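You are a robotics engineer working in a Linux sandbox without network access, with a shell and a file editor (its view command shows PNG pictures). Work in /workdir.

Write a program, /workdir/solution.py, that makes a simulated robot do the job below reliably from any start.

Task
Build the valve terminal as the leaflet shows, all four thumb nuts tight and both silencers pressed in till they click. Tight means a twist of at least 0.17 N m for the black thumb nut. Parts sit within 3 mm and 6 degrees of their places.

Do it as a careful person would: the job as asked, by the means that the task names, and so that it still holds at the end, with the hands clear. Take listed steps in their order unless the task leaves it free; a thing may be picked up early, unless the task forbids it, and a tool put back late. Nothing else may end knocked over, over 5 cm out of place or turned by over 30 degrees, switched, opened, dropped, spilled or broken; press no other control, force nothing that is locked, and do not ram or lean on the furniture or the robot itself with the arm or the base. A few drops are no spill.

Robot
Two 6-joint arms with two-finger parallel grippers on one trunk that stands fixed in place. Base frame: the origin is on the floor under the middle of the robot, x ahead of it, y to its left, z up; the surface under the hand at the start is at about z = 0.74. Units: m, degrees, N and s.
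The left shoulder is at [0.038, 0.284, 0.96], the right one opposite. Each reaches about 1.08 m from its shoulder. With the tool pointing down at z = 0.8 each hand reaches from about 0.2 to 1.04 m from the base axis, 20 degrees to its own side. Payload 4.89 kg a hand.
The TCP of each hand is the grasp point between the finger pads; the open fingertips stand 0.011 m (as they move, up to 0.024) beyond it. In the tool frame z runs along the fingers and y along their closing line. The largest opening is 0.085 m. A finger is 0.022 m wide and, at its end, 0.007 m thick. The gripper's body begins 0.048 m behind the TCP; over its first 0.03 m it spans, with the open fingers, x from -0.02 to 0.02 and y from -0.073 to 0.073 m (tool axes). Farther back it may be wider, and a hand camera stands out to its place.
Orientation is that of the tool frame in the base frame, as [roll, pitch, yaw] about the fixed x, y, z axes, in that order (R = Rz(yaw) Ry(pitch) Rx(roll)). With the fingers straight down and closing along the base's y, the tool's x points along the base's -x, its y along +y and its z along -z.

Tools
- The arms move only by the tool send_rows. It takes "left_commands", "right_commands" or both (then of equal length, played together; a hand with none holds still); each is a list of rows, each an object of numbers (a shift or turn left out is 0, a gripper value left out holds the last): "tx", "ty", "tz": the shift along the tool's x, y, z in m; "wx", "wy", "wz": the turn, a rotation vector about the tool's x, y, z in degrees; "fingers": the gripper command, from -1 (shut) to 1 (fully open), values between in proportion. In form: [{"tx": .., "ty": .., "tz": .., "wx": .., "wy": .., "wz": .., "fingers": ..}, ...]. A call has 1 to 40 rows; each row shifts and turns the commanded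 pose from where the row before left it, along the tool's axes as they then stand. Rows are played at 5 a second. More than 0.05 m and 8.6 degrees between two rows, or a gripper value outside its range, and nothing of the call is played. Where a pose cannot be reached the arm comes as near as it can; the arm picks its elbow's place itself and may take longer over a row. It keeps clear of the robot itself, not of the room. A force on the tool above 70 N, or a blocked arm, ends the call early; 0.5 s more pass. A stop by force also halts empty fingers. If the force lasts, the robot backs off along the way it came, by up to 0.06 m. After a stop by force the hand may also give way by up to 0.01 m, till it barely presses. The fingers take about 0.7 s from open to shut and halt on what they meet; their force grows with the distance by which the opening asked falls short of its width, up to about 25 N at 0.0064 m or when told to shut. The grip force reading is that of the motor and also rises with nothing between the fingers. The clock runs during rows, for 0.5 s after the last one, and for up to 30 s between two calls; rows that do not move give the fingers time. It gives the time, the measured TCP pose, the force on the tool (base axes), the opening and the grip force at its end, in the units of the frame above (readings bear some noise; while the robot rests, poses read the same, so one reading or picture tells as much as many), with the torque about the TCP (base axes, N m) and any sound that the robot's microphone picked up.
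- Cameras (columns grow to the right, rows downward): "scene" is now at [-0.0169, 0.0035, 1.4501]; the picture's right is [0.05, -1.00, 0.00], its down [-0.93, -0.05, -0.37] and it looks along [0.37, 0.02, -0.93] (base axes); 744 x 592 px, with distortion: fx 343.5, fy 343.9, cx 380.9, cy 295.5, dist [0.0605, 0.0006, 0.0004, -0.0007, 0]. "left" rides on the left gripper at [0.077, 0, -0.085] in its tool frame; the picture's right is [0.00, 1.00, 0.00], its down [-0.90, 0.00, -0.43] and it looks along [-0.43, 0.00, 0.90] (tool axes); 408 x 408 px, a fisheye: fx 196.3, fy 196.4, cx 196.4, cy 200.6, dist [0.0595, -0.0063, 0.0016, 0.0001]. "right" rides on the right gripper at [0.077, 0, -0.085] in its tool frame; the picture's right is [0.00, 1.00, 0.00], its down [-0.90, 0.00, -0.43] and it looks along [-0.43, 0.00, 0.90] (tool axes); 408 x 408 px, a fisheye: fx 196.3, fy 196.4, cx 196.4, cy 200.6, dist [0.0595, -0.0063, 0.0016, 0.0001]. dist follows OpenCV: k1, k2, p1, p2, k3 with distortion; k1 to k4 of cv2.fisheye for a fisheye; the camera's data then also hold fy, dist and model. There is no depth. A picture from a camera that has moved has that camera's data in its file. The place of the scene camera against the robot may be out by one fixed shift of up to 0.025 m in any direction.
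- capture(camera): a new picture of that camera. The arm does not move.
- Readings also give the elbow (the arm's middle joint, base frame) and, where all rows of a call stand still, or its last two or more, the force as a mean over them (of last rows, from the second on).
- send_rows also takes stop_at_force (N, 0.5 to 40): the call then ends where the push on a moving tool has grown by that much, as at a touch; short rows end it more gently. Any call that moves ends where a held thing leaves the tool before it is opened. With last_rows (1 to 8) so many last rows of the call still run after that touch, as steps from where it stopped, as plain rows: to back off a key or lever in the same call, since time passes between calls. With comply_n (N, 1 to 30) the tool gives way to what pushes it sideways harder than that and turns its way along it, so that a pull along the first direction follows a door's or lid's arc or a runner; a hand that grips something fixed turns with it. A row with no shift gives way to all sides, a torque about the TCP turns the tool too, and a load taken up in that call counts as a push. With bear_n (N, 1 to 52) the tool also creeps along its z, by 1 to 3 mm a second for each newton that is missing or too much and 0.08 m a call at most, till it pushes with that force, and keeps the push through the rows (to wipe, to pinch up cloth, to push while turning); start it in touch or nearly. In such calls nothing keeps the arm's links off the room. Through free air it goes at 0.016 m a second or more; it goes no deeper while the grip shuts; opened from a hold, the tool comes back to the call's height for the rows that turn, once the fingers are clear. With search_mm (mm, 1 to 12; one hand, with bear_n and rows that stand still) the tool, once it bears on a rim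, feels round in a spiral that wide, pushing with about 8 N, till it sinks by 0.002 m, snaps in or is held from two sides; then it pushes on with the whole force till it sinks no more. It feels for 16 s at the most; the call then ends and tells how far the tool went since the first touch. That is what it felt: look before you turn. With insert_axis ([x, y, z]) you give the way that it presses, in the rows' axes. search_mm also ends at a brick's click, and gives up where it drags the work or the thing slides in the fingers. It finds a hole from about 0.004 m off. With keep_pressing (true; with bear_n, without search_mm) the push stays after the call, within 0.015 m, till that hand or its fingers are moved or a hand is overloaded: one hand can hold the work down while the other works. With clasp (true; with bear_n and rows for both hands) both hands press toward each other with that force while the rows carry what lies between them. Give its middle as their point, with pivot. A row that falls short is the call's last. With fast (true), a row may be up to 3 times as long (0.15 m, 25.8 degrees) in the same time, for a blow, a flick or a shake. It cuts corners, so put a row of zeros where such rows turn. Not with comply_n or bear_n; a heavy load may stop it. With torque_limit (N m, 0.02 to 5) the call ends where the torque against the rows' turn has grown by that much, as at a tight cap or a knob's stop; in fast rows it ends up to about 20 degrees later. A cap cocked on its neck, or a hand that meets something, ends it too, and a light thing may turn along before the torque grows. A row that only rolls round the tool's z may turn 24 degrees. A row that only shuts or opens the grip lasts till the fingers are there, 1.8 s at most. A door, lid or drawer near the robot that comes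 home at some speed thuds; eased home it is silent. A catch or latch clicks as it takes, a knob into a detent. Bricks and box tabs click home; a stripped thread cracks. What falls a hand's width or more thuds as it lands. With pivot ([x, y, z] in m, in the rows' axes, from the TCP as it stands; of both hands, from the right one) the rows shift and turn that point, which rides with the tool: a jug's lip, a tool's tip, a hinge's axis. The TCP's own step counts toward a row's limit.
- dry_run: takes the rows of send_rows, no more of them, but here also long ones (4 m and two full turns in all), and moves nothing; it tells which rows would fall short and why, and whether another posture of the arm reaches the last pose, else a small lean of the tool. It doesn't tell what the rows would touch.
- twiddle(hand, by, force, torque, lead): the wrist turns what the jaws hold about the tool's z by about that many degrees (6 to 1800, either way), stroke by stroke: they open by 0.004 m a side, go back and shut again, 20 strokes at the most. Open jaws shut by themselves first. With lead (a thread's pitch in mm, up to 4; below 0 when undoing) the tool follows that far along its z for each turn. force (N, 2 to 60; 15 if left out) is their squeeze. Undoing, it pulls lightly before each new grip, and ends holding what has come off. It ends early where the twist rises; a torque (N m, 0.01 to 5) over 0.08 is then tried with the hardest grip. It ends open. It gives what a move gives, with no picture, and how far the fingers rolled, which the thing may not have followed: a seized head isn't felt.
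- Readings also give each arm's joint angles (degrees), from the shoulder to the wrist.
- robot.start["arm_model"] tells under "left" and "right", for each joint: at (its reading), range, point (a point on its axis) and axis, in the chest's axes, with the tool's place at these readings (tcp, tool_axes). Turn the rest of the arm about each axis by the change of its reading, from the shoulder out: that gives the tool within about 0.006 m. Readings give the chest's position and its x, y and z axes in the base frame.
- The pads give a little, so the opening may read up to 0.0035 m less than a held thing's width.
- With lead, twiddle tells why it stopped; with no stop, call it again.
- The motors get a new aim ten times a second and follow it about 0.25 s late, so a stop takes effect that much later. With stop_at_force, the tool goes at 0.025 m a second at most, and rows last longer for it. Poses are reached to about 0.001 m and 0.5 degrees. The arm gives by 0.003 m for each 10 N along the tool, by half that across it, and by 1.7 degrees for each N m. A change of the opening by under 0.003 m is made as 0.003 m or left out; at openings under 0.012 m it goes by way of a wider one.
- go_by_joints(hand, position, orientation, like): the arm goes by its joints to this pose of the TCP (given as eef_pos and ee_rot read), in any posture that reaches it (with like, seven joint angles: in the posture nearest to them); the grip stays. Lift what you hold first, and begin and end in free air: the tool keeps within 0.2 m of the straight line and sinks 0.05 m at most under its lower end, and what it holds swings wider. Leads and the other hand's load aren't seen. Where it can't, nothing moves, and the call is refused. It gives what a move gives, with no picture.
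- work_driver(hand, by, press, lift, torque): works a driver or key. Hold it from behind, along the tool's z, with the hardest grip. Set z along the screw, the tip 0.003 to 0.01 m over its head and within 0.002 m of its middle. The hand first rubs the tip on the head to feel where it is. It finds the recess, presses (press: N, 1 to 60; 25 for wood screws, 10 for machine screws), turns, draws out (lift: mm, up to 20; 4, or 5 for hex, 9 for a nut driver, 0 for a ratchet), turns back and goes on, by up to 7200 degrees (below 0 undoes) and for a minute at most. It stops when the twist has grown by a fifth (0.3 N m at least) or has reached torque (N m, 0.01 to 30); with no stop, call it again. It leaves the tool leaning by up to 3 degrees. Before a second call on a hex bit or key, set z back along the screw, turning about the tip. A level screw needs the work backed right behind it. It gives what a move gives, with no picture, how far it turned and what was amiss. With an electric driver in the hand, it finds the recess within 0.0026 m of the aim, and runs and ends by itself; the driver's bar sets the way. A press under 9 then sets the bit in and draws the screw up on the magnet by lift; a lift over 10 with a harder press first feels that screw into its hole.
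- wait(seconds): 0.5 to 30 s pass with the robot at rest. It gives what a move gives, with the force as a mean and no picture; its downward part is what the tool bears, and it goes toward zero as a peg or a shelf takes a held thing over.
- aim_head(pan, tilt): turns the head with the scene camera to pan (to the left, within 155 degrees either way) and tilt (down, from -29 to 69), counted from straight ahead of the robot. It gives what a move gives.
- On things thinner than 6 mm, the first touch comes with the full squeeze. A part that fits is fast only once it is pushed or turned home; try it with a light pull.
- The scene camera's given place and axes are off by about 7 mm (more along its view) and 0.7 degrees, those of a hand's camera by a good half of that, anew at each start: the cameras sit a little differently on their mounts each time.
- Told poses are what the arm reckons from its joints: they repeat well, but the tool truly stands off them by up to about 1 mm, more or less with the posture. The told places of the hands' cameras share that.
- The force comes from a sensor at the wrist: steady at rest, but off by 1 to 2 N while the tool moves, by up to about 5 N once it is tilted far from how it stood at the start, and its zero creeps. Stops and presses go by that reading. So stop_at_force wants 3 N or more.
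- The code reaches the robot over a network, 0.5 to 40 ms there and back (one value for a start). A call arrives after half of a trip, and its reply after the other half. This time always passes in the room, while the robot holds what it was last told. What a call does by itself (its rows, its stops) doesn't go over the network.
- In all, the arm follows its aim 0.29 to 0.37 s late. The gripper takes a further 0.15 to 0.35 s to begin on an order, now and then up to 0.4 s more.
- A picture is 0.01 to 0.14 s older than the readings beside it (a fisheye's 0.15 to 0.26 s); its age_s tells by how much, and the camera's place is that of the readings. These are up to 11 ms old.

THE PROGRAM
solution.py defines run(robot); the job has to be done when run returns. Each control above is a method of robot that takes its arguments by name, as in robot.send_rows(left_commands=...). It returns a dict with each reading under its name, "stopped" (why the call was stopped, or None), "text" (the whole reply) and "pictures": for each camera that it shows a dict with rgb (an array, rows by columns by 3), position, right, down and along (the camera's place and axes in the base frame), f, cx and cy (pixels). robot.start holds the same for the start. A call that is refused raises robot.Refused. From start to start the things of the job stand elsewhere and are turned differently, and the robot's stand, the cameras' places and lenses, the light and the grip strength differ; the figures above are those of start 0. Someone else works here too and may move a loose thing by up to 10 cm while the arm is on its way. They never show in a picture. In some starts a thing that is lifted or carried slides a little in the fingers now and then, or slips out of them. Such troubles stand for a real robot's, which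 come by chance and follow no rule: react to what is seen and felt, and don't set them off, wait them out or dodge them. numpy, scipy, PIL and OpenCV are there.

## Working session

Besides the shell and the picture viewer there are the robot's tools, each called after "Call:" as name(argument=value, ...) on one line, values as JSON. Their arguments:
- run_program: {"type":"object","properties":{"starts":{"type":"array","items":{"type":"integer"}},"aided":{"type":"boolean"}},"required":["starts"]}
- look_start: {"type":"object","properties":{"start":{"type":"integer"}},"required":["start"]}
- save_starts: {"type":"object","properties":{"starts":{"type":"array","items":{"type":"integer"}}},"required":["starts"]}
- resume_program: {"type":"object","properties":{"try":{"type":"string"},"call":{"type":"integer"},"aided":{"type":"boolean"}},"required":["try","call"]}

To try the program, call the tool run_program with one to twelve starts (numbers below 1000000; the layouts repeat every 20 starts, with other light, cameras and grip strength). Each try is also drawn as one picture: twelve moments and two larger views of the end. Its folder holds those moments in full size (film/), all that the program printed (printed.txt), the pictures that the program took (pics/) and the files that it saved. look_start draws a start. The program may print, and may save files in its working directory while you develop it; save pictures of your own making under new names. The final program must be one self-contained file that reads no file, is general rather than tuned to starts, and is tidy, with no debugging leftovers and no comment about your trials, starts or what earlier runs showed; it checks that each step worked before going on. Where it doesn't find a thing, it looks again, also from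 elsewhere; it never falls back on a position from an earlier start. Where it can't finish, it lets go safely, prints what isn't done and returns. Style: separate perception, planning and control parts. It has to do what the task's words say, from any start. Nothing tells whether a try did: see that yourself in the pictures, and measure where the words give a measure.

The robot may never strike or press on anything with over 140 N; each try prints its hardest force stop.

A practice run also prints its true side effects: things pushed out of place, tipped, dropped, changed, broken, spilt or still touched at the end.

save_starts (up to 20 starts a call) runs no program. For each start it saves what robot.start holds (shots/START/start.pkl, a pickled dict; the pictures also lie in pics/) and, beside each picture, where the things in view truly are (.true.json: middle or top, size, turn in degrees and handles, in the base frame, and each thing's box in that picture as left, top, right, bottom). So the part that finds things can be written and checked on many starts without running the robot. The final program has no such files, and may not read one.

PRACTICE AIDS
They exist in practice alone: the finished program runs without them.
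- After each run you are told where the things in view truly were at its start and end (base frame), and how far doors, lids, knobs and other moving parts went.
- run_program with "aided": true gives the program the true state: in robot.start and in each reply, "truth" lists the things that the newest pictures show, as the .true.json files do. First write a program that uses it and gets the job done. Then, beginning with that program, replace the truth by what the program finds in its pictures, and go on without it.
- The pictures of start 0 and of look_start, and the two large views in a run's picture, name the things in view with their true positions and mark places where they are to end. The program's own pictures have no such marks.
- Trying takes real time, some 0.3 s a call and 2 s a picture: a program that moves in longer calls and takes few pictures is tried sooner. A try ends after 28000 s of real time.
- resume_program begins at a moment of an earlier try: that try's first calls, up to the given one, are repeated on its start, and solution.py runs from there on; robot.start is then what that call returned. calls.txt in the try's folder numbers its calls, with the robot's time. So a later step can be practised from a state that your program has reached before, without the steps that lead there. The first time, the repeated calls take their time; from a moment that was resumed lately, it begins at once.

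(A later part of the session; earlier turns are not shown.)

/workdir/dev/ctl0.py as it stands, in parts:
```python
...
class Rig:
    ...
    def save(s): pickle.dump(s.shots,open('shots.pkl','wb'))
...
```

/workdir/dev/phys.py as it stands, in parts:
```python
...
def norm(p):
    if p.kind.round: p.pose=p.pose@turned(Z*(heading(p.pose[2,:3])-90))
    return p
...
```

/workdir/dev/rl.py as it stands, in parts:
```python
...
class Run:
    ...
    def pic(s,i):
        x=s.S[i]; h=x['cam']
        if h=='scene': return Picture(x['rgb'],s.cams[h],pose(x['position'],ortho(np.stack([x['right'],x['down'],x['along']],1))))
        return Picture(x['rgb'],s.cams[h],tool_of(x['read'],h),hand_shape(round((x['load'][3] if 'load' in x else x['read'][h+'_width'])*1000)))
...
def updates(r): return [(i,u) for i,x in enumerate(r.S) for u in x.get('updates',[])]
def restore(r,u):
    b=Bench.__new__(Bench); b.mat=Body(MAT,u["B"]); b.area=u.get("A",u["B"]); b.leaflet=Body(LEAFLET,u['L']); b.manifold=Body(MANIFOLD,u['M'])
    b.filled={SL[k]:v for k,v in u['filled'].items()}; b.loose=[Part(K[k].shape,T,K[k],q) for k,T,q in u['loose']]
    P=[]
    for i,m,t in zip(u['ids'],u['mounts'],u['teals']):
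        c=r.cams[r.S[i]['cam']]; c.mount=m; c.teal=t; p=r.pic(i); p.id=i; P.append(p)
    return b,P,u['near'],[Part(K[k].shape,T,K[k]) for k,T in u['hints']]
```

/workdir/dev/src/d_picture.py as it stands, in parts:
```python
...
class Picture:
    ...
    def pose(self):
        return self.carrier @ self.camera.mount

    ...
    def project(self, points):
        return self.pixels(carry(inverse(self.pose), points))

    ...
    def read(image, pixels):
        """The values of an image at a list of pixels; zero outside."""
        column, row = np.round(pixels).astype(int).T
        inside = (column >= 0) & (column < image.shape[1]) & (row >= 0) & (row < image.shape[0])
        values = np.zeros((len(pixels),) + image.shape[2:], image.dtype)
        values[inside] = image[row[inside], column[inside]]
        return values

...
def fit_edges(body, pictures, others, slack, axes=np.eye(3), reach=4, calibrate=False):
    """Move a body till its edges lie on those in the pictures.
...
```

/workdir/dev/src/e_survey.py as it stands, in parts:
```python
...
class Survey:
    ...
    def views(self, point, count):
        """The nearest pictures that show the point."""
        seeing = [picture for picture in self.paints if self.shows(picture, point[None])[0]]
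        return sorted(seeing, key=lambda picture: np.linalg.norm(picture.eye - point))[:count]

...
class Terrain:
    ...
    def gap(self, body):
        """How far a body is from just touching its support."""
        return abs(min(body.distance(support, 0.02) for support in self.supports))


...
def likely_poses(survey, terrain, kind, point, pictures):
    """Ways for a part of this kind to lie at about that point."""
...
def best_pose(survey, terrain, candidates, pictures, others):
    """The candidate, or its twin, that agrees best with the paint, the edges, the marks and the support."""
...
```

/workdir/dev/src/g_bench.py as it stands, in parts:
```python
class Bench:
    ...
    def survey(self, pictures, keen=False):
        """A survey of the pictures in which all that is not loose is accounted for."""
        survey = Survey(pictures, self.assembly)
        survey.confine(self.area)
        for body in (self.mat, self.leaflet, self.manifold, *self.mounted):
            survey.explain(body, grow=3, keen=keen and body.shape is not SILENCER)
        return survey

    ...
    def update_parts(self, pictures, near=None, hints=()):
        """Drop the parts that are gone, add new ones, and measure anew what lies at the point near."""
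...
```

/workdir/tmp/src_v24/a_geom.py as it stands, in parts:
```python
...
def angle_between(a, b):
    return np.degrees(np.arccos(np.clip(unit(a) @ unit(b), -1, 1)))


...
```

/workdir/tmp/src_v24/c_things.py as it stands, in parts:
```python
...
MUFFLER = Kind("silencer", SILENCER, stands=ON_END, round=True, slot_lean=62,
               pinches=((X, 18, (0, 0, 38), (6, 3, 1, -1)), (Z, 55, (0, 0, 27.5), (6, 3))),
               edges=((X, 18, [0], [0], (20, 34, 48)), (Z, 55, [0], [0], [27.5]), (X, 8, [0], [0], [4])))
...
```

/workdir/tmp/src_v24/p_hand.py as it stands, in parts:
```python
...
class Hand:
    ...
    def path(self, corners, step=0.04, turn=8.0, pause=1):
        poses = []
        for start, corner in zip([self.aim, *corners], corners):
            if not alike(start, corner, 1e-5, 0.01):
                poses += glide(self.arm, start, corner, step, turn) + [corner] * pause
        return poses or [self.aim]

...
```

```bash
cd /workdir/runs; for s in 161 162 163 167 168 170 179; do echo "#### $s"; awk '/== silencer/{f=1} f' 031_start$s/log.txt | grep -E "DROP|SETBACK|faint .|sweep|examined|NO PLAN|neighbour|^ +silencer" | grep -v "slipped" | cut -c1-170 | head -40; done
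```

```text
#### 161
  52   70.5 p10  sweep 0
                    silencer [ 0.465 -0.202  0.779] tilt 0 q 0.93 [err [-0.2 -0.8 -0. ] yaw -148.2 tilt 0.0/0]
                    silencer [0.687 0.045 0.779] tilt 0 q 0.84 [err [ 0.2 -0.5  0.1] yaw -86.0 tilt 0.0/0]
 131  188.7 p26    examined left 4 silencer [0.687 0.046 0.779] tilt 0 q 0.84 [err [0.1 0.  0.3] yaw 136.0 tilt 0.0/0]
 149  215.7 p27  DROP label [0.396 0.128 0.797]
 167  235.9 p30    faint silencer [0.395 0.129 0.779] tilt 0 q 0.86 [err [-0.7  0.  -0.1] yaw -133.7 tilt 0.0/0]
                    silencer [0.395 0.129 0.779] tilt 0 q 0.86 [err [-0.7  0.  -0.1] yaw -133.7 tilt 0.0/0]
 184  277.7 p34    faint silencer [0.396 0.129 0.78 ] tilt 0 q 0.84 [err [-0.2 -0.2  0.6] yaw -147.3 tilt 0.0/0]
 184  277.7 p34    examined left 4 silencer [0.396 0.129 0.78 ] tilt 0 q 0.84 [err [-0.2 -0.2  0.6] yaw -147.3 tilt 0.0/0]
 201  304.7 p35  DROP label [0.399 0.046 0.797]
 219  324.3 p38    faint silencer [0.398 0.045 0.78 ] tilt 0 q 0.88 [err [0.4 0.2 0.6] yaw -122.2 tilt 0.0/0]
                    silencer [0.398 0.045 0.78 ] tilt 0 q 0.88 [err [0.4 0.2 0.6] yaw -122.2 tilt 0.0/0]
 236  370.1 p42    examined left 4 silencer [0.398 0.045 0.779] tilt 0 q 0.56 [err [0.5 0.3 0.2] yaw 14.7 tilt 0.0/0]
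 283  435.3 p49    examined left 2 silencer [ 0.465 -0.201  0.78 ] tilt 0 q 0.96 [err [-0.4 -0.2  0.6] yaw -163.5 tilt 0.0/0]
 300  460.4 p50  DROP label [0.399 0.047 0.797]
 315  477.2 p53    faint silencer [0.398 0.048 0.779] tilt 0 q 0.87 [err [0.3 0.5 0.1] yaw 24.0 tilt 0.0/0]
                    silencer [0.398 0.048 0.779] tilt 0 q 0.87 [err [0.3 0.5 0.1] yaw 24.0 tilt 0.0/0]
 332  524.8 p57    examined left 4 silencer [0.398 0.048 0.779] tilt 0 q 0.56 [err [0.4 0.5 0.2] yaw -76.8 tilt 0.0/0]
 349  554.1 p58  DROP label [0.397 0.089 0.797]
 364  571.0 p61    faint silencer [0.397 0.089 0.779] tilt 0 q 0.86 [err [-0.1  0.2  0.1] yaw 72.6 tilt 0.0/0]
                    silencer [0.397 0.089 0.779] tilt 0 q 0.86 [err [-0.1  0.2  0.1] yaw 72.6 tilt 0.0/0]
 382  625.1 p65    examined left 4 silencer [0.397 0.089 0.779] tilt 0 q 0.55 [err [0.2 0.2 0.5] yaw -161.0 tilt 0.0/0]
#### 162
 279  411.8 p50    examined left 4 silencer [ 0.529 -0.157  0.78 ] tilt 0 q 0.54 [err [-0.5  0.6  1.1] yaw 96.3 tilt 0.0/0]
 295  437.2 p51  DROP leaflet [ 0.555 -0.242  0.86 ]
                    silencer [ 0.555 -0.242  0.768] tilt 0 q 0.62 [err [ 0.5 -0.3  1.2] yaw 40.8 tilt 0.0/0]
 326  476.6 p58    examined left 4 silencer [ 0.554 -0.243  0.768] tilt 0 q 0.45 [err [ 0.4 -0.6  1. ] yaw -54.6 tilt 0.0/0]
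 342  498.1 p59  DROP manifold [ 0.452 -0.235  0.899]
 358  516.4 p62    faint silencer [ 0.452 -0.235  0.819] tilt 0 q 0.56 [err [1.4 0.2 2.5] yaw -125.8 tilt 0.0/0]
                    silencer [ 0.452 -0.235  0.819] tilt 0 q 0.56 [err [1.4 0.2 2.5] yaw -125.8 tilt 0.0/0]
 366  527.5 p64    faint silencer [ 0.452 -0.234  0.818] tilt 0 q 0.73 [err [0.6 0.5 1.3] yaw -86.5 tilt 0.0/0]
 366  527.5 p64    examined left 2 silencer [ 0.452 -0.234  0.818] tilt 0 q 0.73 [err [0.6 0.5 1.3] yaw -86.5 tilt 0.0/0]
 408  604.2 p69    examined right 4 silencer [ 0.488 -0.547  0.767] tilt 0 q 0.57 [err [-0.3  0.4  0.1] yaw -6.9 tilt 0.0/0]
 467  690.4 p78    examined right 4 silencer [0.442 0.12  0.76 ] tilt 90 q 0.96 [err [-0.5 -0.8 -0.6] yaw 0.2 tilt 89.9/90]
 483  724.8 p79  DROP leaflet [ 0.555 -0.245  0.86 ]
                    silencer [ 0.556 -0.246  0.767] tilt 0 q 0.67 [err [0.2 0.3 0.1] yaw 62.5 tilt 0.0/0]
 517  782.0 p86    examined right 4 silencer [ 0.556 -0.246  0.767] tilt 0 q 0.53 [err [-0.   0.3  0.2] yaw 43.5 tilt 0.0/0]
 533  805.5 p87  DROP leaflet [ 0.556 -0.158  0.86 ]
                    silencer [ 0.556 -0.158  0.767] tilt 0 q 0.58 [err [-0.  -0.6  0.2] yaw 21.8 tilt 0.0/0]
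 566  855.4 p94    examined right 4 silencer [ 0.556 -0.157  0.767] tilt 0 q 0.64 [err [ 0.  -0.4  0.1] yaw 42.8 tilt 0.0/0]
#### 163
  54   77.4 p10  sweep 0
                    silencer [ 0.406 -0.015  0.779] tilt 0 q 0.86 [err [-0.4 -0.4  0.1] yaw 51.7 tilt 0.0/0]
                    silencer [ 0.687 -0.165  0.779] tilt 0 q 0.74 [err [-0.7 -0.4  0.3] yaw 146.8 tilt 0.0/0]
 122  180.4 p26    examined left 4 silencer [ 0.688 -0.164  0.78 ] tilt 0 q 0.82 [err [-0.5  0.9  1.1] yaw -28.1 tilt 0.0/0]
 138  207.5 p27  DROP label [0.389 0.058 0.797]
                    silencer [0.39  0.057 0.78 ] tilt 0 q 0.34 [err [-0.1  0.1  1.3] yaw -38.5 tilt 0.0/0]
 161  232.3 p32    examined left 2 silencer [ 0.405 -0.014  0.781] tilt 0 q 0.95 [err [-0.5  0.8  1.8] yaw 24.1 tilt 0.0/0]
 177  253.7 p33  DROP label [0.389 0.085 0.797]
                    silencer [0.38  0.081 0.796] tilt 4 q 0.43 [err [-9.5 -4.4 17.3] yaw 49.0 tilt 4.0/0]
 210  295.4 p40    examined left 4 silencer [0.39  0.057 0.78 ] tilt 0 q 0.44 [err [-0.3  0.3  1.3] yaw 3.1 tilt 0.0/0]
 267  382.5 p49    examined left 4 silencer [0.39  0.085 0.781] tilt 0 q 0.45 [err [-0.3 -0.2  1.6] yaw 68.8 tilt 0.0/0]
 283  407.8 p50  DROP manifold [ 0.597 -0.029  0.899]
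                    silencer [0.676 0.004 0.761] tilt 92 q 0.80 [err [-3.3  0.3 -0. ] yaw -0.2 tilt 91.6/90]
 315  454.2 p57    examined left 4 silencer [0.679 0.005 0.761] tilt 89 q 0.84 [err [-0.3  1.4  0.2] yaw 0.0 tilt 89.2/90]
 349  501.8 p62    examined left 4 silencer [ 0.633 -0.14   0.761] tilt 90 q 0.95 [err [-0.2  1.1  0.5] yaw -0.2 tilt 90.0/90]
 365  533.1 p63  DROP leaflet [ 0.75  -0.002  0.86 ]
                    silencer [ 0.749 -0.003  0.768] tilt 0 q 0.64 [err [-1.4  1.2  1.3] yaw -16.1 tilt 0.0/0]
 391  580.4 p68    examined left 2 silencer [ 0.749 -0.003  0.768] tilt 0 q 0.81 [err [-0.9  1.1  1. ] yaw 25.3 tilt 0.0/0]
#### 167
  55   76.3 p10  sweep 0
                    silencer [ 0.323 -0.209  0.78 ] tilt 0 q 0.90 [err [-0.2 -0.3  0.7] yaw 128.2 tilt 0.0/0]
                    silencer [ 0.505 -0.327  0.78 ] tilt 0 q 0.90 [err [-0.  -0.   0.7] yaw -31.7 tilt 0.0/0]
 126  182.0 p24    examined left 2 silencer [ 0.323 -0.209  0.78 ] tilt 0 q 0.96 [err [-0.2 -0.3  0.6] yaw 64.4 tilt 0.0/0]
 144  207.9 p25  DROP manifold [ 0.38  -0.021  0.899]
                    silencer [ 0.443 -0.141  0.76 ] tilt 90 q 0.97 [err [-0.1 -0.1 -0.5] yaw 179.9 tilt 90.0/90]
 178  258.8 p32    examined left 4 silencer [ 0.442 -0.141  0.762] tilt 89 q 0.96 [err [-0.7 -0.3  0.6] yaw 179.4 tilt 89.3/90]
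 194  287.8 p33  DROP leaflet [ 0.688 -0.01   0.86 ]
                    silencer [ 0.688 -0.01   0.768] tilt 0 q 0.37 [err [-0.3  0.4  0.6] yaw 59.7 tilt 0.0/0]
 217  313.8 p38    examined left 2 silencer [ 0.687 -0.01   0.768] tilt 0 q 0.54 [err [-0.6  0.1  0.8] yaw 155.6 tilt 0.0/0]
 265  376.9 p45    examined left 2 silencer [ 0.505 -0.327  0.78 ] tilt 0 q 0.93 [err [0.3 0.3 1.3] yaw 58.4 tilt 0.0/0]
 281  398.3 p46  DROP leaflet [ 0.674 -0.094  0.86 ]
                    silencer [ 0.675 -0.093  0.767] tilt 0 q 0.44 [err [ 0.2 -0.6  0.3] yaw -92.2 tilt 0.0/0]
 305  432.1 p51    examined left 2 silencer [ 0.675 -0.093  0.768] tilt 0 q 0.65 [err [ 0.  -0.6  0.6] yaw -131.8 tilt 0.0/0]
 323  456.5 p52  DROP manifold [ 0.348 -0.078  0.899]
 340  475.9 p55  sweep 1
 427  580.8 p73  sweep 2
 532  710.5 p97  sweep 3
#### 168
  48   69.4 p10  sweep 0
                    silencer [ 0.361 -0.165  0.78 ] tilt 0 q 0.89 [err [-0.6  0.   0.8] yaw -33.0 tilt 0.0/0]
                    silencer [ 0.406 -0.317  0.781] tilt 0 q 0.86 [err [-2.2  0.6  1.5] yaw -174.2 tilt 0.0/0]
 119  174.6 p24    examined left 2 silencer [ 0.363 -0.165  0.78 ] tilt 0 q 0.96 [err [0.5 0.1 0.9] yaw 58.0 tilt 0.0/0]
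 137  201.6 p25  DROP leaflet [ 0.71  -0.001  0.86 ]
                    silencer [ 0.71  -0.001  0.768] tilt 0 q 0.58 [err [0.1 0.6 1. ] yaw -5.6 tilt 0.0/0]
 160  237.2 p30    examined left 2 silencer [ 0.71  -0.001  0.768] tilt 0 q 0.52 [err [0.1 0.7 0.8] yaw 37.3 tilt 0.0/0]
 179  265.4 p31  DROP manifold [0.621 0.04  0.899]
 194  282.6 p34    faint silencer [0.621 0.04  0.817] tilt 0 q 0.36 [err [-0.1  0.6  0.5] yaw 62.4 tilt 0.0/0]
                    silencer [0.621 0.04  0.817] tilt 0 q 0.36 [err [-0.1  0.6  0.5] yaw 62.4 tilt 0.0/0]
 202  293.6 p36    faint silencer [0.621 0.039 0.818] tilt 0 q 0.31 [err [-0.4  0.4  0.7] yaw 45.3 tilt 0.0/0]
 202  293.6 p36    examined left 2 silencer [0.621 0.039 0.818] tilt 0 q 0.31 [err [-0.4  0.4  0.7] yaw 45.3 tilt 0.0/0]
 236  345.5 p41    examined left 4 silencer [ 0.504 -0.129  0.761] tilt 90 q 0.96 [err [0.  0.8 0.4] yaw -0.1 tilt 90.0/90]
 292  430.5 p48    examined left 2 silencer [ 0.408 -0.318  0.78 ] tilt 0 q 0.97 [err [-0.2  0.5  0.9] yaw 99.4 tilt 0.0/0]
 308  452.3 p49  DROP label [0.339 0.059 0.797]
                    silencer [0.339 0.059 0.78 ] tilt 0 q 0.35 [err [0.3 0.2 0.7] yaw 123.1 tilt 0.0/0]
 333  481.4 p54    examined left 2 silencer [0.339 0.059 0.78 ] tilt 0 q 0.42 [err [ 0.1 -0.   1. ] yaw 104.6 tilt 0.0/0]
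 350  506.4 p55  DROP label [ 0.34  -0.019  0.797]
 365  522.0 p58    faint silencer [ 0.34  -0.019  0.78 ] tilt 0 q 0.66 [err [0.1 0.8 0.5] yaw 100.9 tilt 0.0/0]
                    silencer [ 0.34  -0.019  0.78 ] tilt 0 q 0.66 [err [0.1 0.8 0.5] yaw 100.9 tilt 0.0/0]
 381  551.0 p62    examined left 4 silencer [ 0.34  -0.019  0.78 ] tilt 0 q 0.51 [err [0.2 0.7 0.7] yaw 81.7 tilt 0.0/0]
#### 170
 286  445.1 p52    examined right 4 silencer [ 0.855 -0.182  0.767] tilt 0 q 0.78 [err [-0.4  0.6  0.4] yaw -52.9 tilt 0.0/0]
 302  469.0 p53  DROP leaflet [ 0.918 -0.192  0.86 ]
                    silencer [ 0.905 -0.157  0.749] tilt 90 q 0.70 [err [-1.2  1.3  0.2] yaw 2.3 tilt 90.0/90]
 334  521.9 p60    examined right 4 silencer [ 0.904 -0.155  0.749] tilt 90 q 0.64 [err [-1.9  3.1 -0.3] yaw 0.5 tilt 90.0/90]
 361  562.7 p63    examined right 2 silencer [ 0.613 -0.068  0.78 ] tilt 0 q 0.94 [err [0.3 0.1 0.6] yaw 103.8 tilt 0.0/0]
 377  586.5 p64  DROP manifold [ 0.714 -0.     0.899]
                    silencer [0.819 0.076 0.761] tilt 90 q 0.48 [err [ 1.2  0.9 -2.8] yaw 178.5 tilt 90.0/72]
 414  656.6 p71  SETBACK the silencer is no longer where it was seen
 467  783.7 p83  sweep 1
 548  876.6 p101   faint silencer [ 0.995 -0.278  0.749] tilt 94 q 0.54 [err [ 177.4 -352.9  -14.9] yaw -139.3 tilt 93.5/72]
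                    silencer [ 0.995 -0.278  0.749] tilt 94 q 0.54 [err [ 177.4 -352.9  -14.9] yaw -139.3 tilt 93.5/72]
 564  930.2 p105 SETBACK the silencer is no longer where it was seen
 578  951.4 p108 sweep 2
 709 1132.3 p136   examined left 4 silencer [0.581 0.039 0.761] tilt 90 q 0.97 [err [ 0.2 -0.2 -0.1] yaw -179.7 tilt 90.0/90]
 766 1227.7 p141 sweep 1
 850 1311.1 p159 sweep 2
 960 1457.9 p183 sweep 3
#### 179
  49   74.9 p10  sweep 0
                    silencer [ 0.597 -0.169  0.78 ] tilt 0 q 0.82 [err [-0.2  0.6  0.9] yaw -116.3 tilt 0.0/0]
                    silencer [ 0.753 -0.295  0.78 ] tilt 0 q 0.90 [err [-0.9  0.3  0.7] yaw -77.2 tilt 0.0/0]
 115  179.4 p24    examined right 2 silencer [ 0.753 -0.295  0.78 ] tilt 0 q 0.95 [err [-0.7  0.4  0.8] yaw -82.2 tilt 0.0/0]
 132  199.4 p25  DROP manifold [ 0.822 -0.063  0.899]
                    silencer [ 0.961 -0.002  0.747] tilt 90 q 0.61 [err [ 0.   0.3 -2.3] yaw 0.1 tilt 90.0/90]
 166  249.8 p32    examined right 4 silencer [ 0.961 -0.002  0.749] tilt 90 q 0.63 [err [-0.   0.3 -0.5] yaw 0.5 tilt 90.0/90]
 166  249.8 p32    NO PLAN
 183  289.5 p36    examined right 4 silencer [ 0.961 -0.002  0.748] tilt 90 q 0.63 [err [ 0.2 -0.  -0.5] yaw -0.4 tilt 90.0/90]
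 183  289.5 p36    NO PLAN
 183  289.5 p36    neighbour None
 183  289.5 p36  SETBACK there is no way to take the silencer
 205  333.8 p40    examined right 4 silencer [ 0.961 -0.002  0.749] tilt 90 q 0.63 [err [-0.1  0.  -0.2] yaw 0.0 tilt 90.0/90]
 205  333.8 p40    NO PLAN
 222  372.4 p44    examined right 4 silencer [ 0.961 -0.002  0.749] tilt 90 q 0.62 [err [-0.1  0.  -0.1] yaw -0.1 tilt 90.0/90]
 258  434.0 p49    examined right 4 silencer [ 0.643 -0.082  0.761] tilt 90 q 0.92 [err [-1.1  0.6 -0.3] yaw -0.3 tilt 90.0/90]
 274  460.7 p50  DROP label [0.6   0.013 0.797]
                    silencer [0.602 0.01  0.78 ] tilt 0 q 0.55 [err [-0.3  0.2  1. ] yaw -142.4 tilt 0.0/0]
 306  502.3 p57    examined right 4 silencer [ 0.597 -0.17   0.78 ] tilt 0 q 0.89 [err [-0.2  0.4  0.7] yaw -97.3 tilt 0.0/0]
 354  567.2 p64    faint silencer [0.602 0.01  0.78 ] tilt 0 q 0.83 [err [-0.3  0.3  0.8] yaw 42.2 tilt 0.0/0] | silencer [ 0.725 -0.109  0.777] tilt 90 q 0.40 [err [-92.
 354  567.2 p64    examined right 2 silencer [0.602 0.01  0.78 ] tilt 0 q 0.83 [err [-0.3  0.3  0.8] yaw 42.2 tilt 0.0/0]
 370  589.3 p65  DROP manifold [0.789 0.005 0.899]
 381  612.4 p67    faint silencer [0.789 0.008 0.817] tilt 0 q 0.61 [err [0.  1.3 0.3] yaw -160.1 tilt 0.0/0]
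 389  640.0 p69  SETBACK the silencer is no longer where it was seen
 409  681.9 p73    faint silencer [0.788 0.008 0.818] tilt 0 q 0.74 [err [-0.7  1.2  0.6] yaw -169.2 tilt 0.0/0]
 409  681.9 p73    examined right 4 silencer [0.788 0.008 0.818] tilt 0 q 0.74 [err [-0.7  1.2  0.6] yaw -169.2 tilt 0.0/0]
 444  766.6 p78    examined right 4 silencer [ 0.643 -0.081  0.761] tilt 90 q 0.94 [err [0.1 0.5 0.1] yaw -0.1 tilt 89.7/90]
 460  796.0 p79  DROP manifold [ 0.776 -0.028  0.899]
 475  812.9 p82    faint silencer [0.795 0.018 0.811] tilt 90 q 0.33 [err [13.6  8.  11.5] yaw 179.1 tilt 90.0/90]
                    silencer [0.795 0.018 0.811] tilt 90 q 0.33 [err [13.6  8.  11.5] yaw 179.1 tilt 90.0/90]
 484  842.8 p84    faint silencer [0.79  0.019 0.798] tilt 90 q 0.59 [err [ 8.8  9.3 -0.9] yaw -178.9 tilt 90.0/90] | silencer [ 0.736 -0.123  0.772] tilt 69 q 0.73 [err 
 492  877.8 p86  SETBACK the silencer is no longer where it was seen
 510  914.4 p90  SETBACK the silencer is no longer where it was seen
 524  957.5 p93  sweep 1
 606 1057.0 p111   faint silencer [0.795 0.024 0.799] tilt 90 q 0.38 [err [14.1 14.4  0.2] yaw -178.7 tilt 90.0/90]
                    silencer [0.795 0.024 0.799] tilt 90 q 0.38 [err [14.1 14.4  0.2] yaw -178.7 tilt 90.0/90]
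 626 1131.6 p115   faint silencer [0.795 0.023 0.8  ] tilt 90 q 0.51 [err [14.  12.6  0.5] yaw 179.8 tilt 90.0/90]
 626 1131.6 p115   examined left 4 silencer [0.795 0.023 0.8  ] tilt 90 q 0.51 [err [14.  12.6  0.5] yaw 179.8 tilt 90.0/90]
 661 1212.9 p120   examined left 4 silencer [0.628 0.151 0.761] tilt 90 q 0.95 [err [-0.4  0.7  0.2] yaw -0.0 tilt 89.7/90]
```

```bash
cd /workdir/runs; awk '/== silencer/{f=1} f' 031_start173/log.txt | grep -E "DROP|SETBACK|faint .|sweep|examined|NO PLAN|neighbour" | grep -v "slipped" | cut -c1-150 | head -44; tail -1 031_start173/log.txt; tail -1 031_start170/log.txt; cd ../dev; cat > /tmp/k3.py <<'E'
import sys; sys.path.insert(0,'/workdir/dev'); exec(open('rl.py').read())
from PIL import Image
rows=[]
for name,c,ks in (('031_start170',(0.818,0.075,0.764),(68,69,70,71)),('031_start167',(0.33,-0.08,0.76),(52,53,54,55))):
    r=Run(name); ims=[]; c=np.array(c); h=70 if '170' in name else 210
    for k in ks:
        p=r.pic(k); q=np.round(p.project(c)).astype(int)+300; im=np.pad(p.rgb.clip(0,255).astype(np.uint8),((300,300),(300,300),(0,0)))[q[1]-h:q[1]+h,q[0]-h:q[0]+h]
        ims.append(cv2.resize(im,(350,350)))
        print(k,[ (t['centre'],t['tilt']) for t in r.S[k]['truth'] if 'silencer' in t['name']])
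    rows.append(np.hstack(ims)); del r
Image.fromarray(np.vstack(rows)).save('../tmp/a.png')
E
OMP_NUM_THREADS=1 python /tmp/k3.py
```

```text
 332  519.1 p59    examined right 2 silencer [ 0.82  -0.338  0.779] tilt 0 q 0.80 [err [-0.5 -0.5  0.4] yaw -163.8 tilt 0.0/0]
 348  544.2 p60  DROP manifold [0.749 0.033 0.899]
 363  569.1 p63    faint silencer [0.718 0.044 0.805] tilt 109 q 0.45 [err [-1.6  2.8  6.1] yaw -170.6 tilt 108.6/90]
 377  617.8 p65    faint silencer [0.724 0.038 0.83 ] tilt 50 q 0.38 [err [ 3.5 -2.5 31.1] yaw -8.5 tilt 50.4/90]
 385  650.3 p67  SETBACK the silencer is no longer where it was seen
 403  697.7 p71    faint silencer [0.713 0.045 0.808] tilt 123 q 0.26 [err [-7.   3.8  9.5] yaw -164.1 tilt 123.5/90]
 403  697.7 p71  SETBACK the silencer is no longer where it was seen
 422  742.1 p75    faint silencer [ 0.689 -0.063  0.785] tilt 0 q 0.43 [err [ -31.3 -103.6  -14.3] yaw 9.5 tilt 0.0/90]
 422  742.1 p75  SETBACK the silencer is no longer where it was seen
 440  809.4 p79    faint silencer [0.711 0.039 0.801] tilt 90 q 0.31 [err [-9.4 -2.2  1.8] yaw 178.1 tilt 90.0/90]
 440  809.4 p79  SETBACK the silencer is no longer where it was seen
 450  835.2 p81    faint silencer [ 0.708 -0.08   0.796] tilt 90 q 0.37 [err [ -11.7 -121.4   -3.2] yaw -90.9 tilt 90.0/90]
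 458  862.6 p83  SETBACK the silencer is no longer where it was seen
 478  901.7 p87    faint silencer [0.706 0.039 0.801] tilt 90 q 0.24 [err [-13.8  -1.6   2.2] yaw -3.1 tilt 90.0/90]
 478  901.7 p87  SETBACK the silencer is no longer where it was seen
 488  937.9 p89    faint silencer [0.719 0.043 0.799] tilt 90 q 0.29 [err [-1.2  1.9  0.2] yaw -172.0 tilt 90.0/90]
 496  968.4 p91    faint silencer [0.72  0.043 0.8  ] tilt 90 q 0.40 [err [-0.4  2.   0.8] yaw -172.8 tilt 90.0/90]
 496  968.4 p91    examined left 4 silencer [0.72  0.043 0.8  ] tilt 90 q 0.40 [err [-0.4  2.   0.8] yaw -172.8 tilt 90.0/90]
 496  968.4 p91    NO PLAN
 496  968.4 p91    neighbour orange valve
 531 1058.5 p96  SETBACK the silencer is no longer where it was seen
 543 1073.8 p98    examined left 2 orange valve [0.593 0.114 0.774] tilt 0 q 0.80 [err [-0.8 -0.   0.3] yaw -0.7 tilt 0.0/0]
 588 1148.1 p104   examined right 2 silencer [ 0.739 -0.341  0.779] tilt 0 q 0.88 [err [-0.3  0.2  0. ] yaw 97.5 tilt 0.0/0]
 604 1168.7 p105 DROP manifold [ 0.774 -0.055  0.899]
 620 1186.5 p108   faint silencer [0.719 0.04  0.798] tilt 90 q 0.31 [err [ 0.1 -0.9 -1.4] yaw 179.3 tilt 90.0/90]
 656 1288.8 p117 sweep 1
 747 1400.2 p135   faint silencer [ 0.773 -0.058  0.819] tilt 0 q 0.46 [err [-0.9 -1.9  2.5] yaw -40.9 tilt 0.0/0]
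 764 1470.6 p139   faint silencer [ 0.775 -0.056  0.818] tilt 0 q 0.53 [err [0.7 0.1 1.1] yaw -22.0 tilt 0.0/0]
 764 1470.6 p139   examined left 4 silencer [ 0.775 -0.056  0.818] tilt 0 q 0.53 [err [0.7 0.1 1.1] yaw -22.0 tilt 0.0/0]
 798 1566.7 p144   faint silencer [ 0.685 -0.082  0.773] tilt 90 q 0.35 [err [ -34.  -122.7  -26. ] yaw -95.5 tilt 90.0/90]
 798 1566.7 p144 SETBACK the silencer is no longer where it was seen
 822 1647.4 p148 SETBACK the silencer is no longer where it was seen
 860 1782.4 p157   faint silencer [0.718 0.044 0.801] tilt 99 q 0.51 [err [-1.2  2.8  2.4] yaw -169.1 tilt 98.6/90]
 874 1820.8 p159   faint silencer [ 0.802 -0.05   0.779] tilt 90 q 0.36 [err [ 82.6 -90.7 -19.6] yaw 84.4 tilt 90.0/90]
 882 1853.5 p161 SETBACK the silencer is no longer where it was seen
 904 1909.3 p165 SETBACK the silencer is no longer where it was seen
 954 2031.1 p177   faint silencer [0.717 0.045 0.808] tilt 113 q 0.53 [err [-1.5  3.8  8.8] yaw -170.2 tilt 113.5/90]
 964 2060.3 p179   faint silencer [0.719 0.043 0.804] tilt 98 q 0.32 [err [-0.2  1.7  5.2] yaw -177.9 tilt 97.7/90]
 972 2081.5 p181   faint silencer [0.717 0.042 0.804] tilt 106 q 0.36 [err [-1.7  1.   5.3] yaw -173.7 tilt 105.6/90]
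 972 2081.5 p181   examined left 4 silencer [0.717 0.042 0.804] tilt 106 q 0.36 [err [-1.7  1.   5.3] yaw -173.7 tilt 105.6/90]
 972 2081.5 p181   NO PLAN
 972 2081.5 p181   neighbour green valve
1006 2159.0 p186 SETBACK the silencer is no longer where it was seen
1018 2174.6 p188   examined left 2 green valve [ 0.599 -0.206  0.774] tilt 0 q 0.89 [err [-0.3 -0.5  0.3] yaw -0.6 tilt 0.0/0]
1198 2572.6 p218 END real 3143 cpu 1072 MB 591
1031 1598.9 p195 END real 1936 cpu 467 MB 731
68 [([0.818, 0.075, 0.764], 72), ([0.581, 0.039, 0.761], 90)]
69 [([0.818, 0.075, 0.764], 72), ([0.581, 0.039, 0.761], 90)]
70 [([0.818, 0.075, 0.764], 72), ([0.581, 0.039, 0.761], 90)]
71 [([0.818, 0.075, 0.764], 72), ([0.581, 0.039, 0.761], 90)]
Traceback (most recent call last):
  File "/tmp/k3.py", line 8, in <module>
    ims.append(cv2.resize(im,(350,350)))
               ~~~~~~~~~~^^^^^^^^^^^^^^
cv2.error: OpenCV(4.12.0) /io/opencv/modules/imgproc/src/resize.cpp:4208: error: (-215:Assertion failed) !ssize.empty() in function 'resize'
```

View /workdir/tmp/a.png

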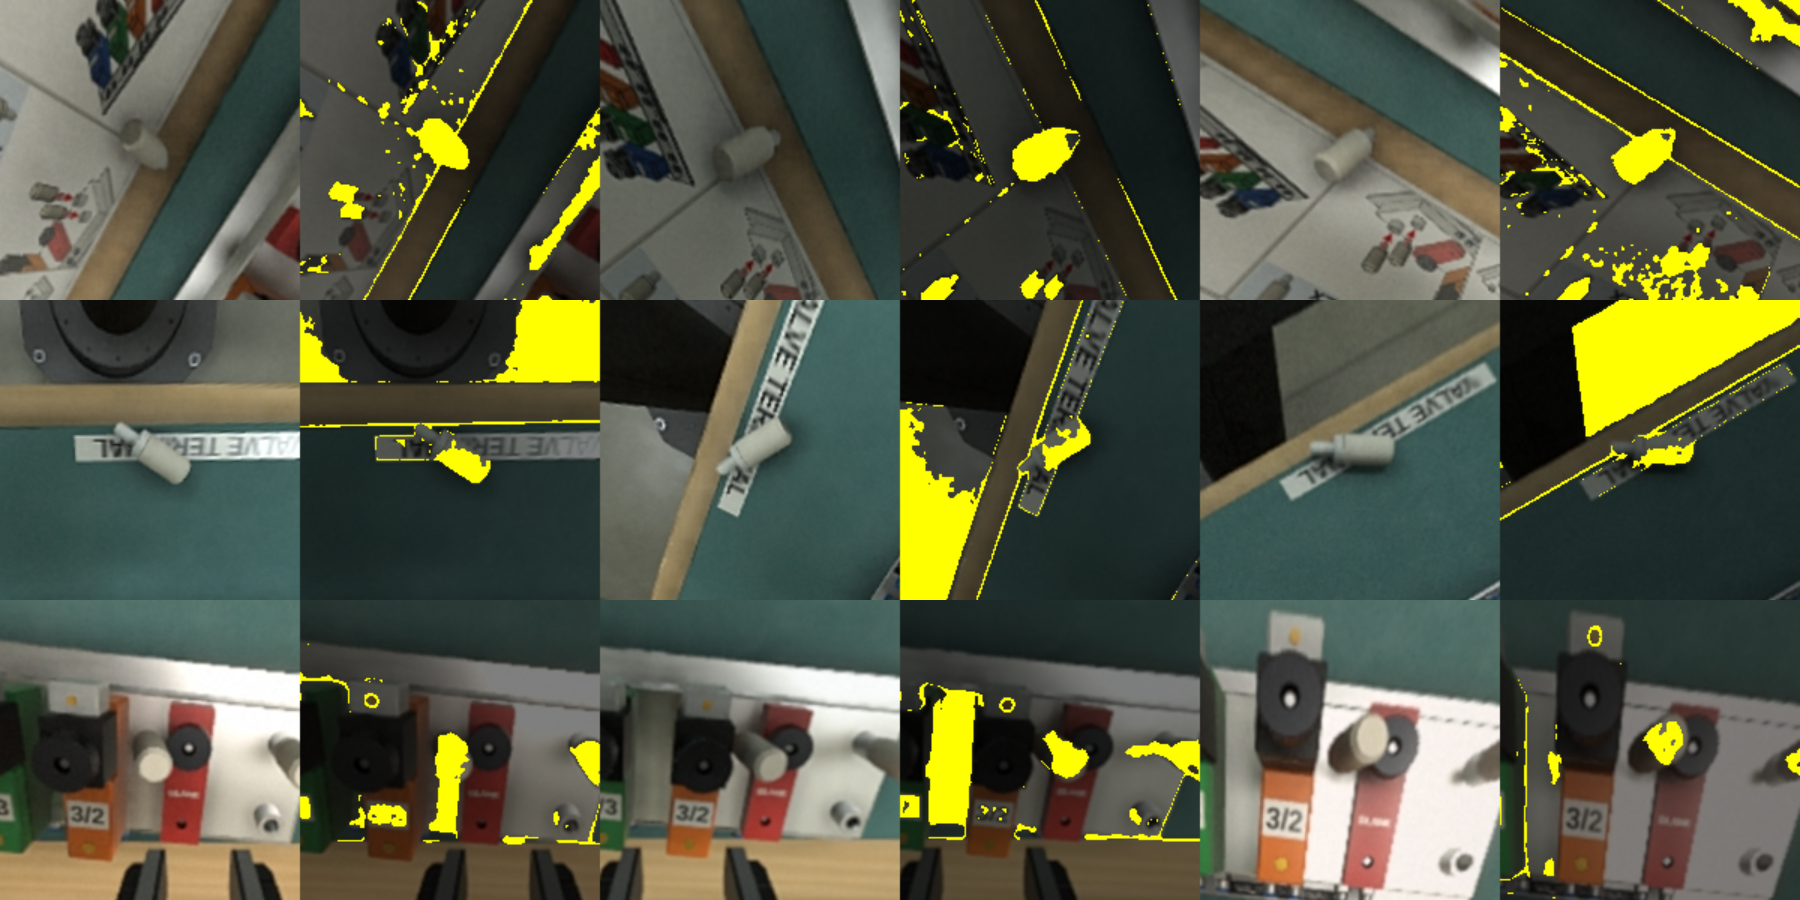

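```bash
cd /workdir/dev; sed -i 's/q=np.round(p.project(c)).astype(int)+300;/q=np.round(p.project(c)).astype(int).clip(0,639)+300;/' /tmp/k3.py; OMP_NUM_THREADS=1 python /tmp/k3.py | tail -4 & cat > /tmp/k4.py <<'E'
import sys; sys.path.insert(0,'/workdir/dev'); exec(open('rl.py').read())
r=Run('031_start170'); U=dict(updates(r)); c=np.array((0.818,0.075,0.764)); print(list(U)[-14:])
LEAFLET_STEPS=LEAFLET_STEPS[:4]+LEAFLET_STEPS[-2:]
for i in (69,71):
    b,P,near,hints=restore(r,U[i]); ter=b.terrain; others=[b.manifold,*b.mounted]
    for keen in (False,True):
        s=b.survey(P,keen); V=s.views(c,4)
        cand=likely_poses(s,ter,MUFFLER,c,V)+[replace(h) for h in hints]; p=best_pose(s,ter,cand,V,others)
        print(i,keen,len(V),np.round((p.middle-c)*1e3,1),'tilt %.0f q %.2f gap %.1f agree %.2f'%(angle_between(p.pose[:3,2],Z),p.quality,ter.gap(p)*1e3,fit_edges(replace(p),V,others,[1e-4]*3+[0.1]*3,reach=2)),flush=True)
E
OMP_NUM_THREADS=1 python /tmp/k4.py; wait
```

```text
52 [([0.675, -0.092, 0.767], 0), ([0.534, 0.045, 0.82], 0)]
53 [([0.177, 0.009, 0.055], 90), ([0.534, 0.045, 0.82], 0)]
54 [([0.177, 0.009, 0.055], 90), ([0.534, 0.045, 0.82], 0)]
55 [([0.177, 0.009, 0.055], 90), ([0.534, 0.045, 0.82], 0)]
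[74, 77, 80, 83, 101, 103, 105, 108, 132, 134, 136, 159, 183, 195]
69 False 2 [ 0.2  1.  -0.5] tilt 71 q 0.68 gap 1.0 agree 0.83
69 True 2 [ 0.2  0.9 -0.5] tilt 71 q 0.77 gap 1.0 agree 0.83
71 False 4 [ 0.1  0.8 -0.5] tilt 71 q 0.65 gap 1.0 agree 0.69
71 True 4 [ 0.1  0.8 -0.4] tilt 71 q 0.76 gap 1.0 agree 0.70
```

View /workdir/tmp/a.png

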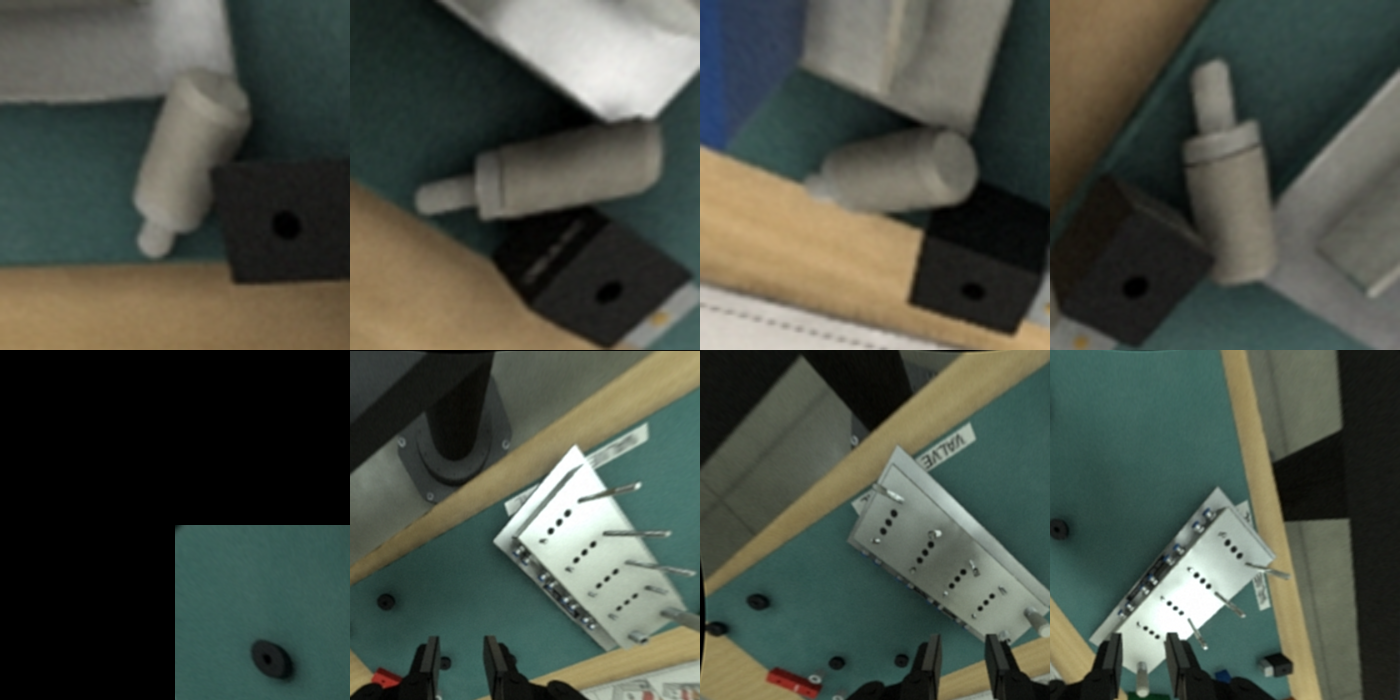

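```bash
cd /workdir/dev; cat > /tmp/k5.py <<'E'
import sys; sys.path.insert(0,'/workdir/dev'); exec(open('rl.py').read())
r=Run('031_start170'); U=dict(updates(r)); c=np.array((0.818,0.075,0.764))
LEAFLET_STEPS=LEAFLET_STEPS[:4]+LEAFLET_STEPS[-2:]
_bp=best_pose
def best_pose(*a):
    p=_bp(*a); print('     cand',p.kind.name,np.round((p.middle-c)*1e3),'tilt %.0f q %.2f'%(angle_between(p.pose[:3,2],Z),p.quality)); return p
D=lambda b:[(p.kind.name,np.round((p.middle-c)*1e3).tolist(),round(float(p.quality),2)) for p in b.loose if np.linalg.norm(p.middle-c)<0.08]
for i in (69,71):
    b,P,near,hints=restore(r,U[i]); print(i,'before',D(b)); b.update_parts(P,near,hints); print('  after',D(b),flush=True)
E
OMP_NUM_THREADS=1 python /tmp/k5.py
```

```text
69 before [('silencer', [1.0, 1.0, -3.0], 0.48)]
     cand coil [ 3. 22.  5.] tilt 180 q 0.38
     cand silencer [ 0.  1. -1.] tilt 71 q 0.16
     cand coil [ 9. 39.  3.] tilt 0 q 0.12
     cand coil [-11.  -6.   9.] tilt 90 q 0.07
     cand silencer [-27. -54.  29.] tilt 78 q 0.26
     cand silencer [ 0.  1. -1.] tilt 71 q 0.20
     cand silencer [  8.  53. -11.] tilt 8 q 0.25
     cand silencer [-27. -56.  30.] tilt 90 q 0.25
     cand silencer [-25. -57.  36.] tilt 109 q 0.21
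     cand silencer [-27. -54.  32.] tilt 90 q 0.25
  after [('coil', [3.0, 22.0, 5.0], 0.38)]
71 before [('coil', [3.0, 22.0, 5.0], 0.38)]
     cand coil [ 9. 39.  3.] tilt 0 q 0.16
     cand silencer [ 0.  1. -1.] tilt 71 q 0.19
     cand thumb nut [-7.  2. -5.] tilt 180 q 0.20
     cand silencer [-24. -57.  26.] tilt 90 q 0.28
     cand silencer [12. 55. -2.] tilt 180 q 0.24
     cand silencer [ 0.  1. -1.] tilt 71 q 0.19
     cand silencer [-24. -55.  25.] tilt 90 q 0.25
     cand silencer [-25. -54.  26.] tilt 90 q 0.28
     cand silencer [-25. -57.  36.] tilt 109 q 0.21
     cand silencer [-27. -54.  32.] tilt 90 q 0.25
  after [('coil', [3.0, 22.0, 5.0], 0.38)]
```

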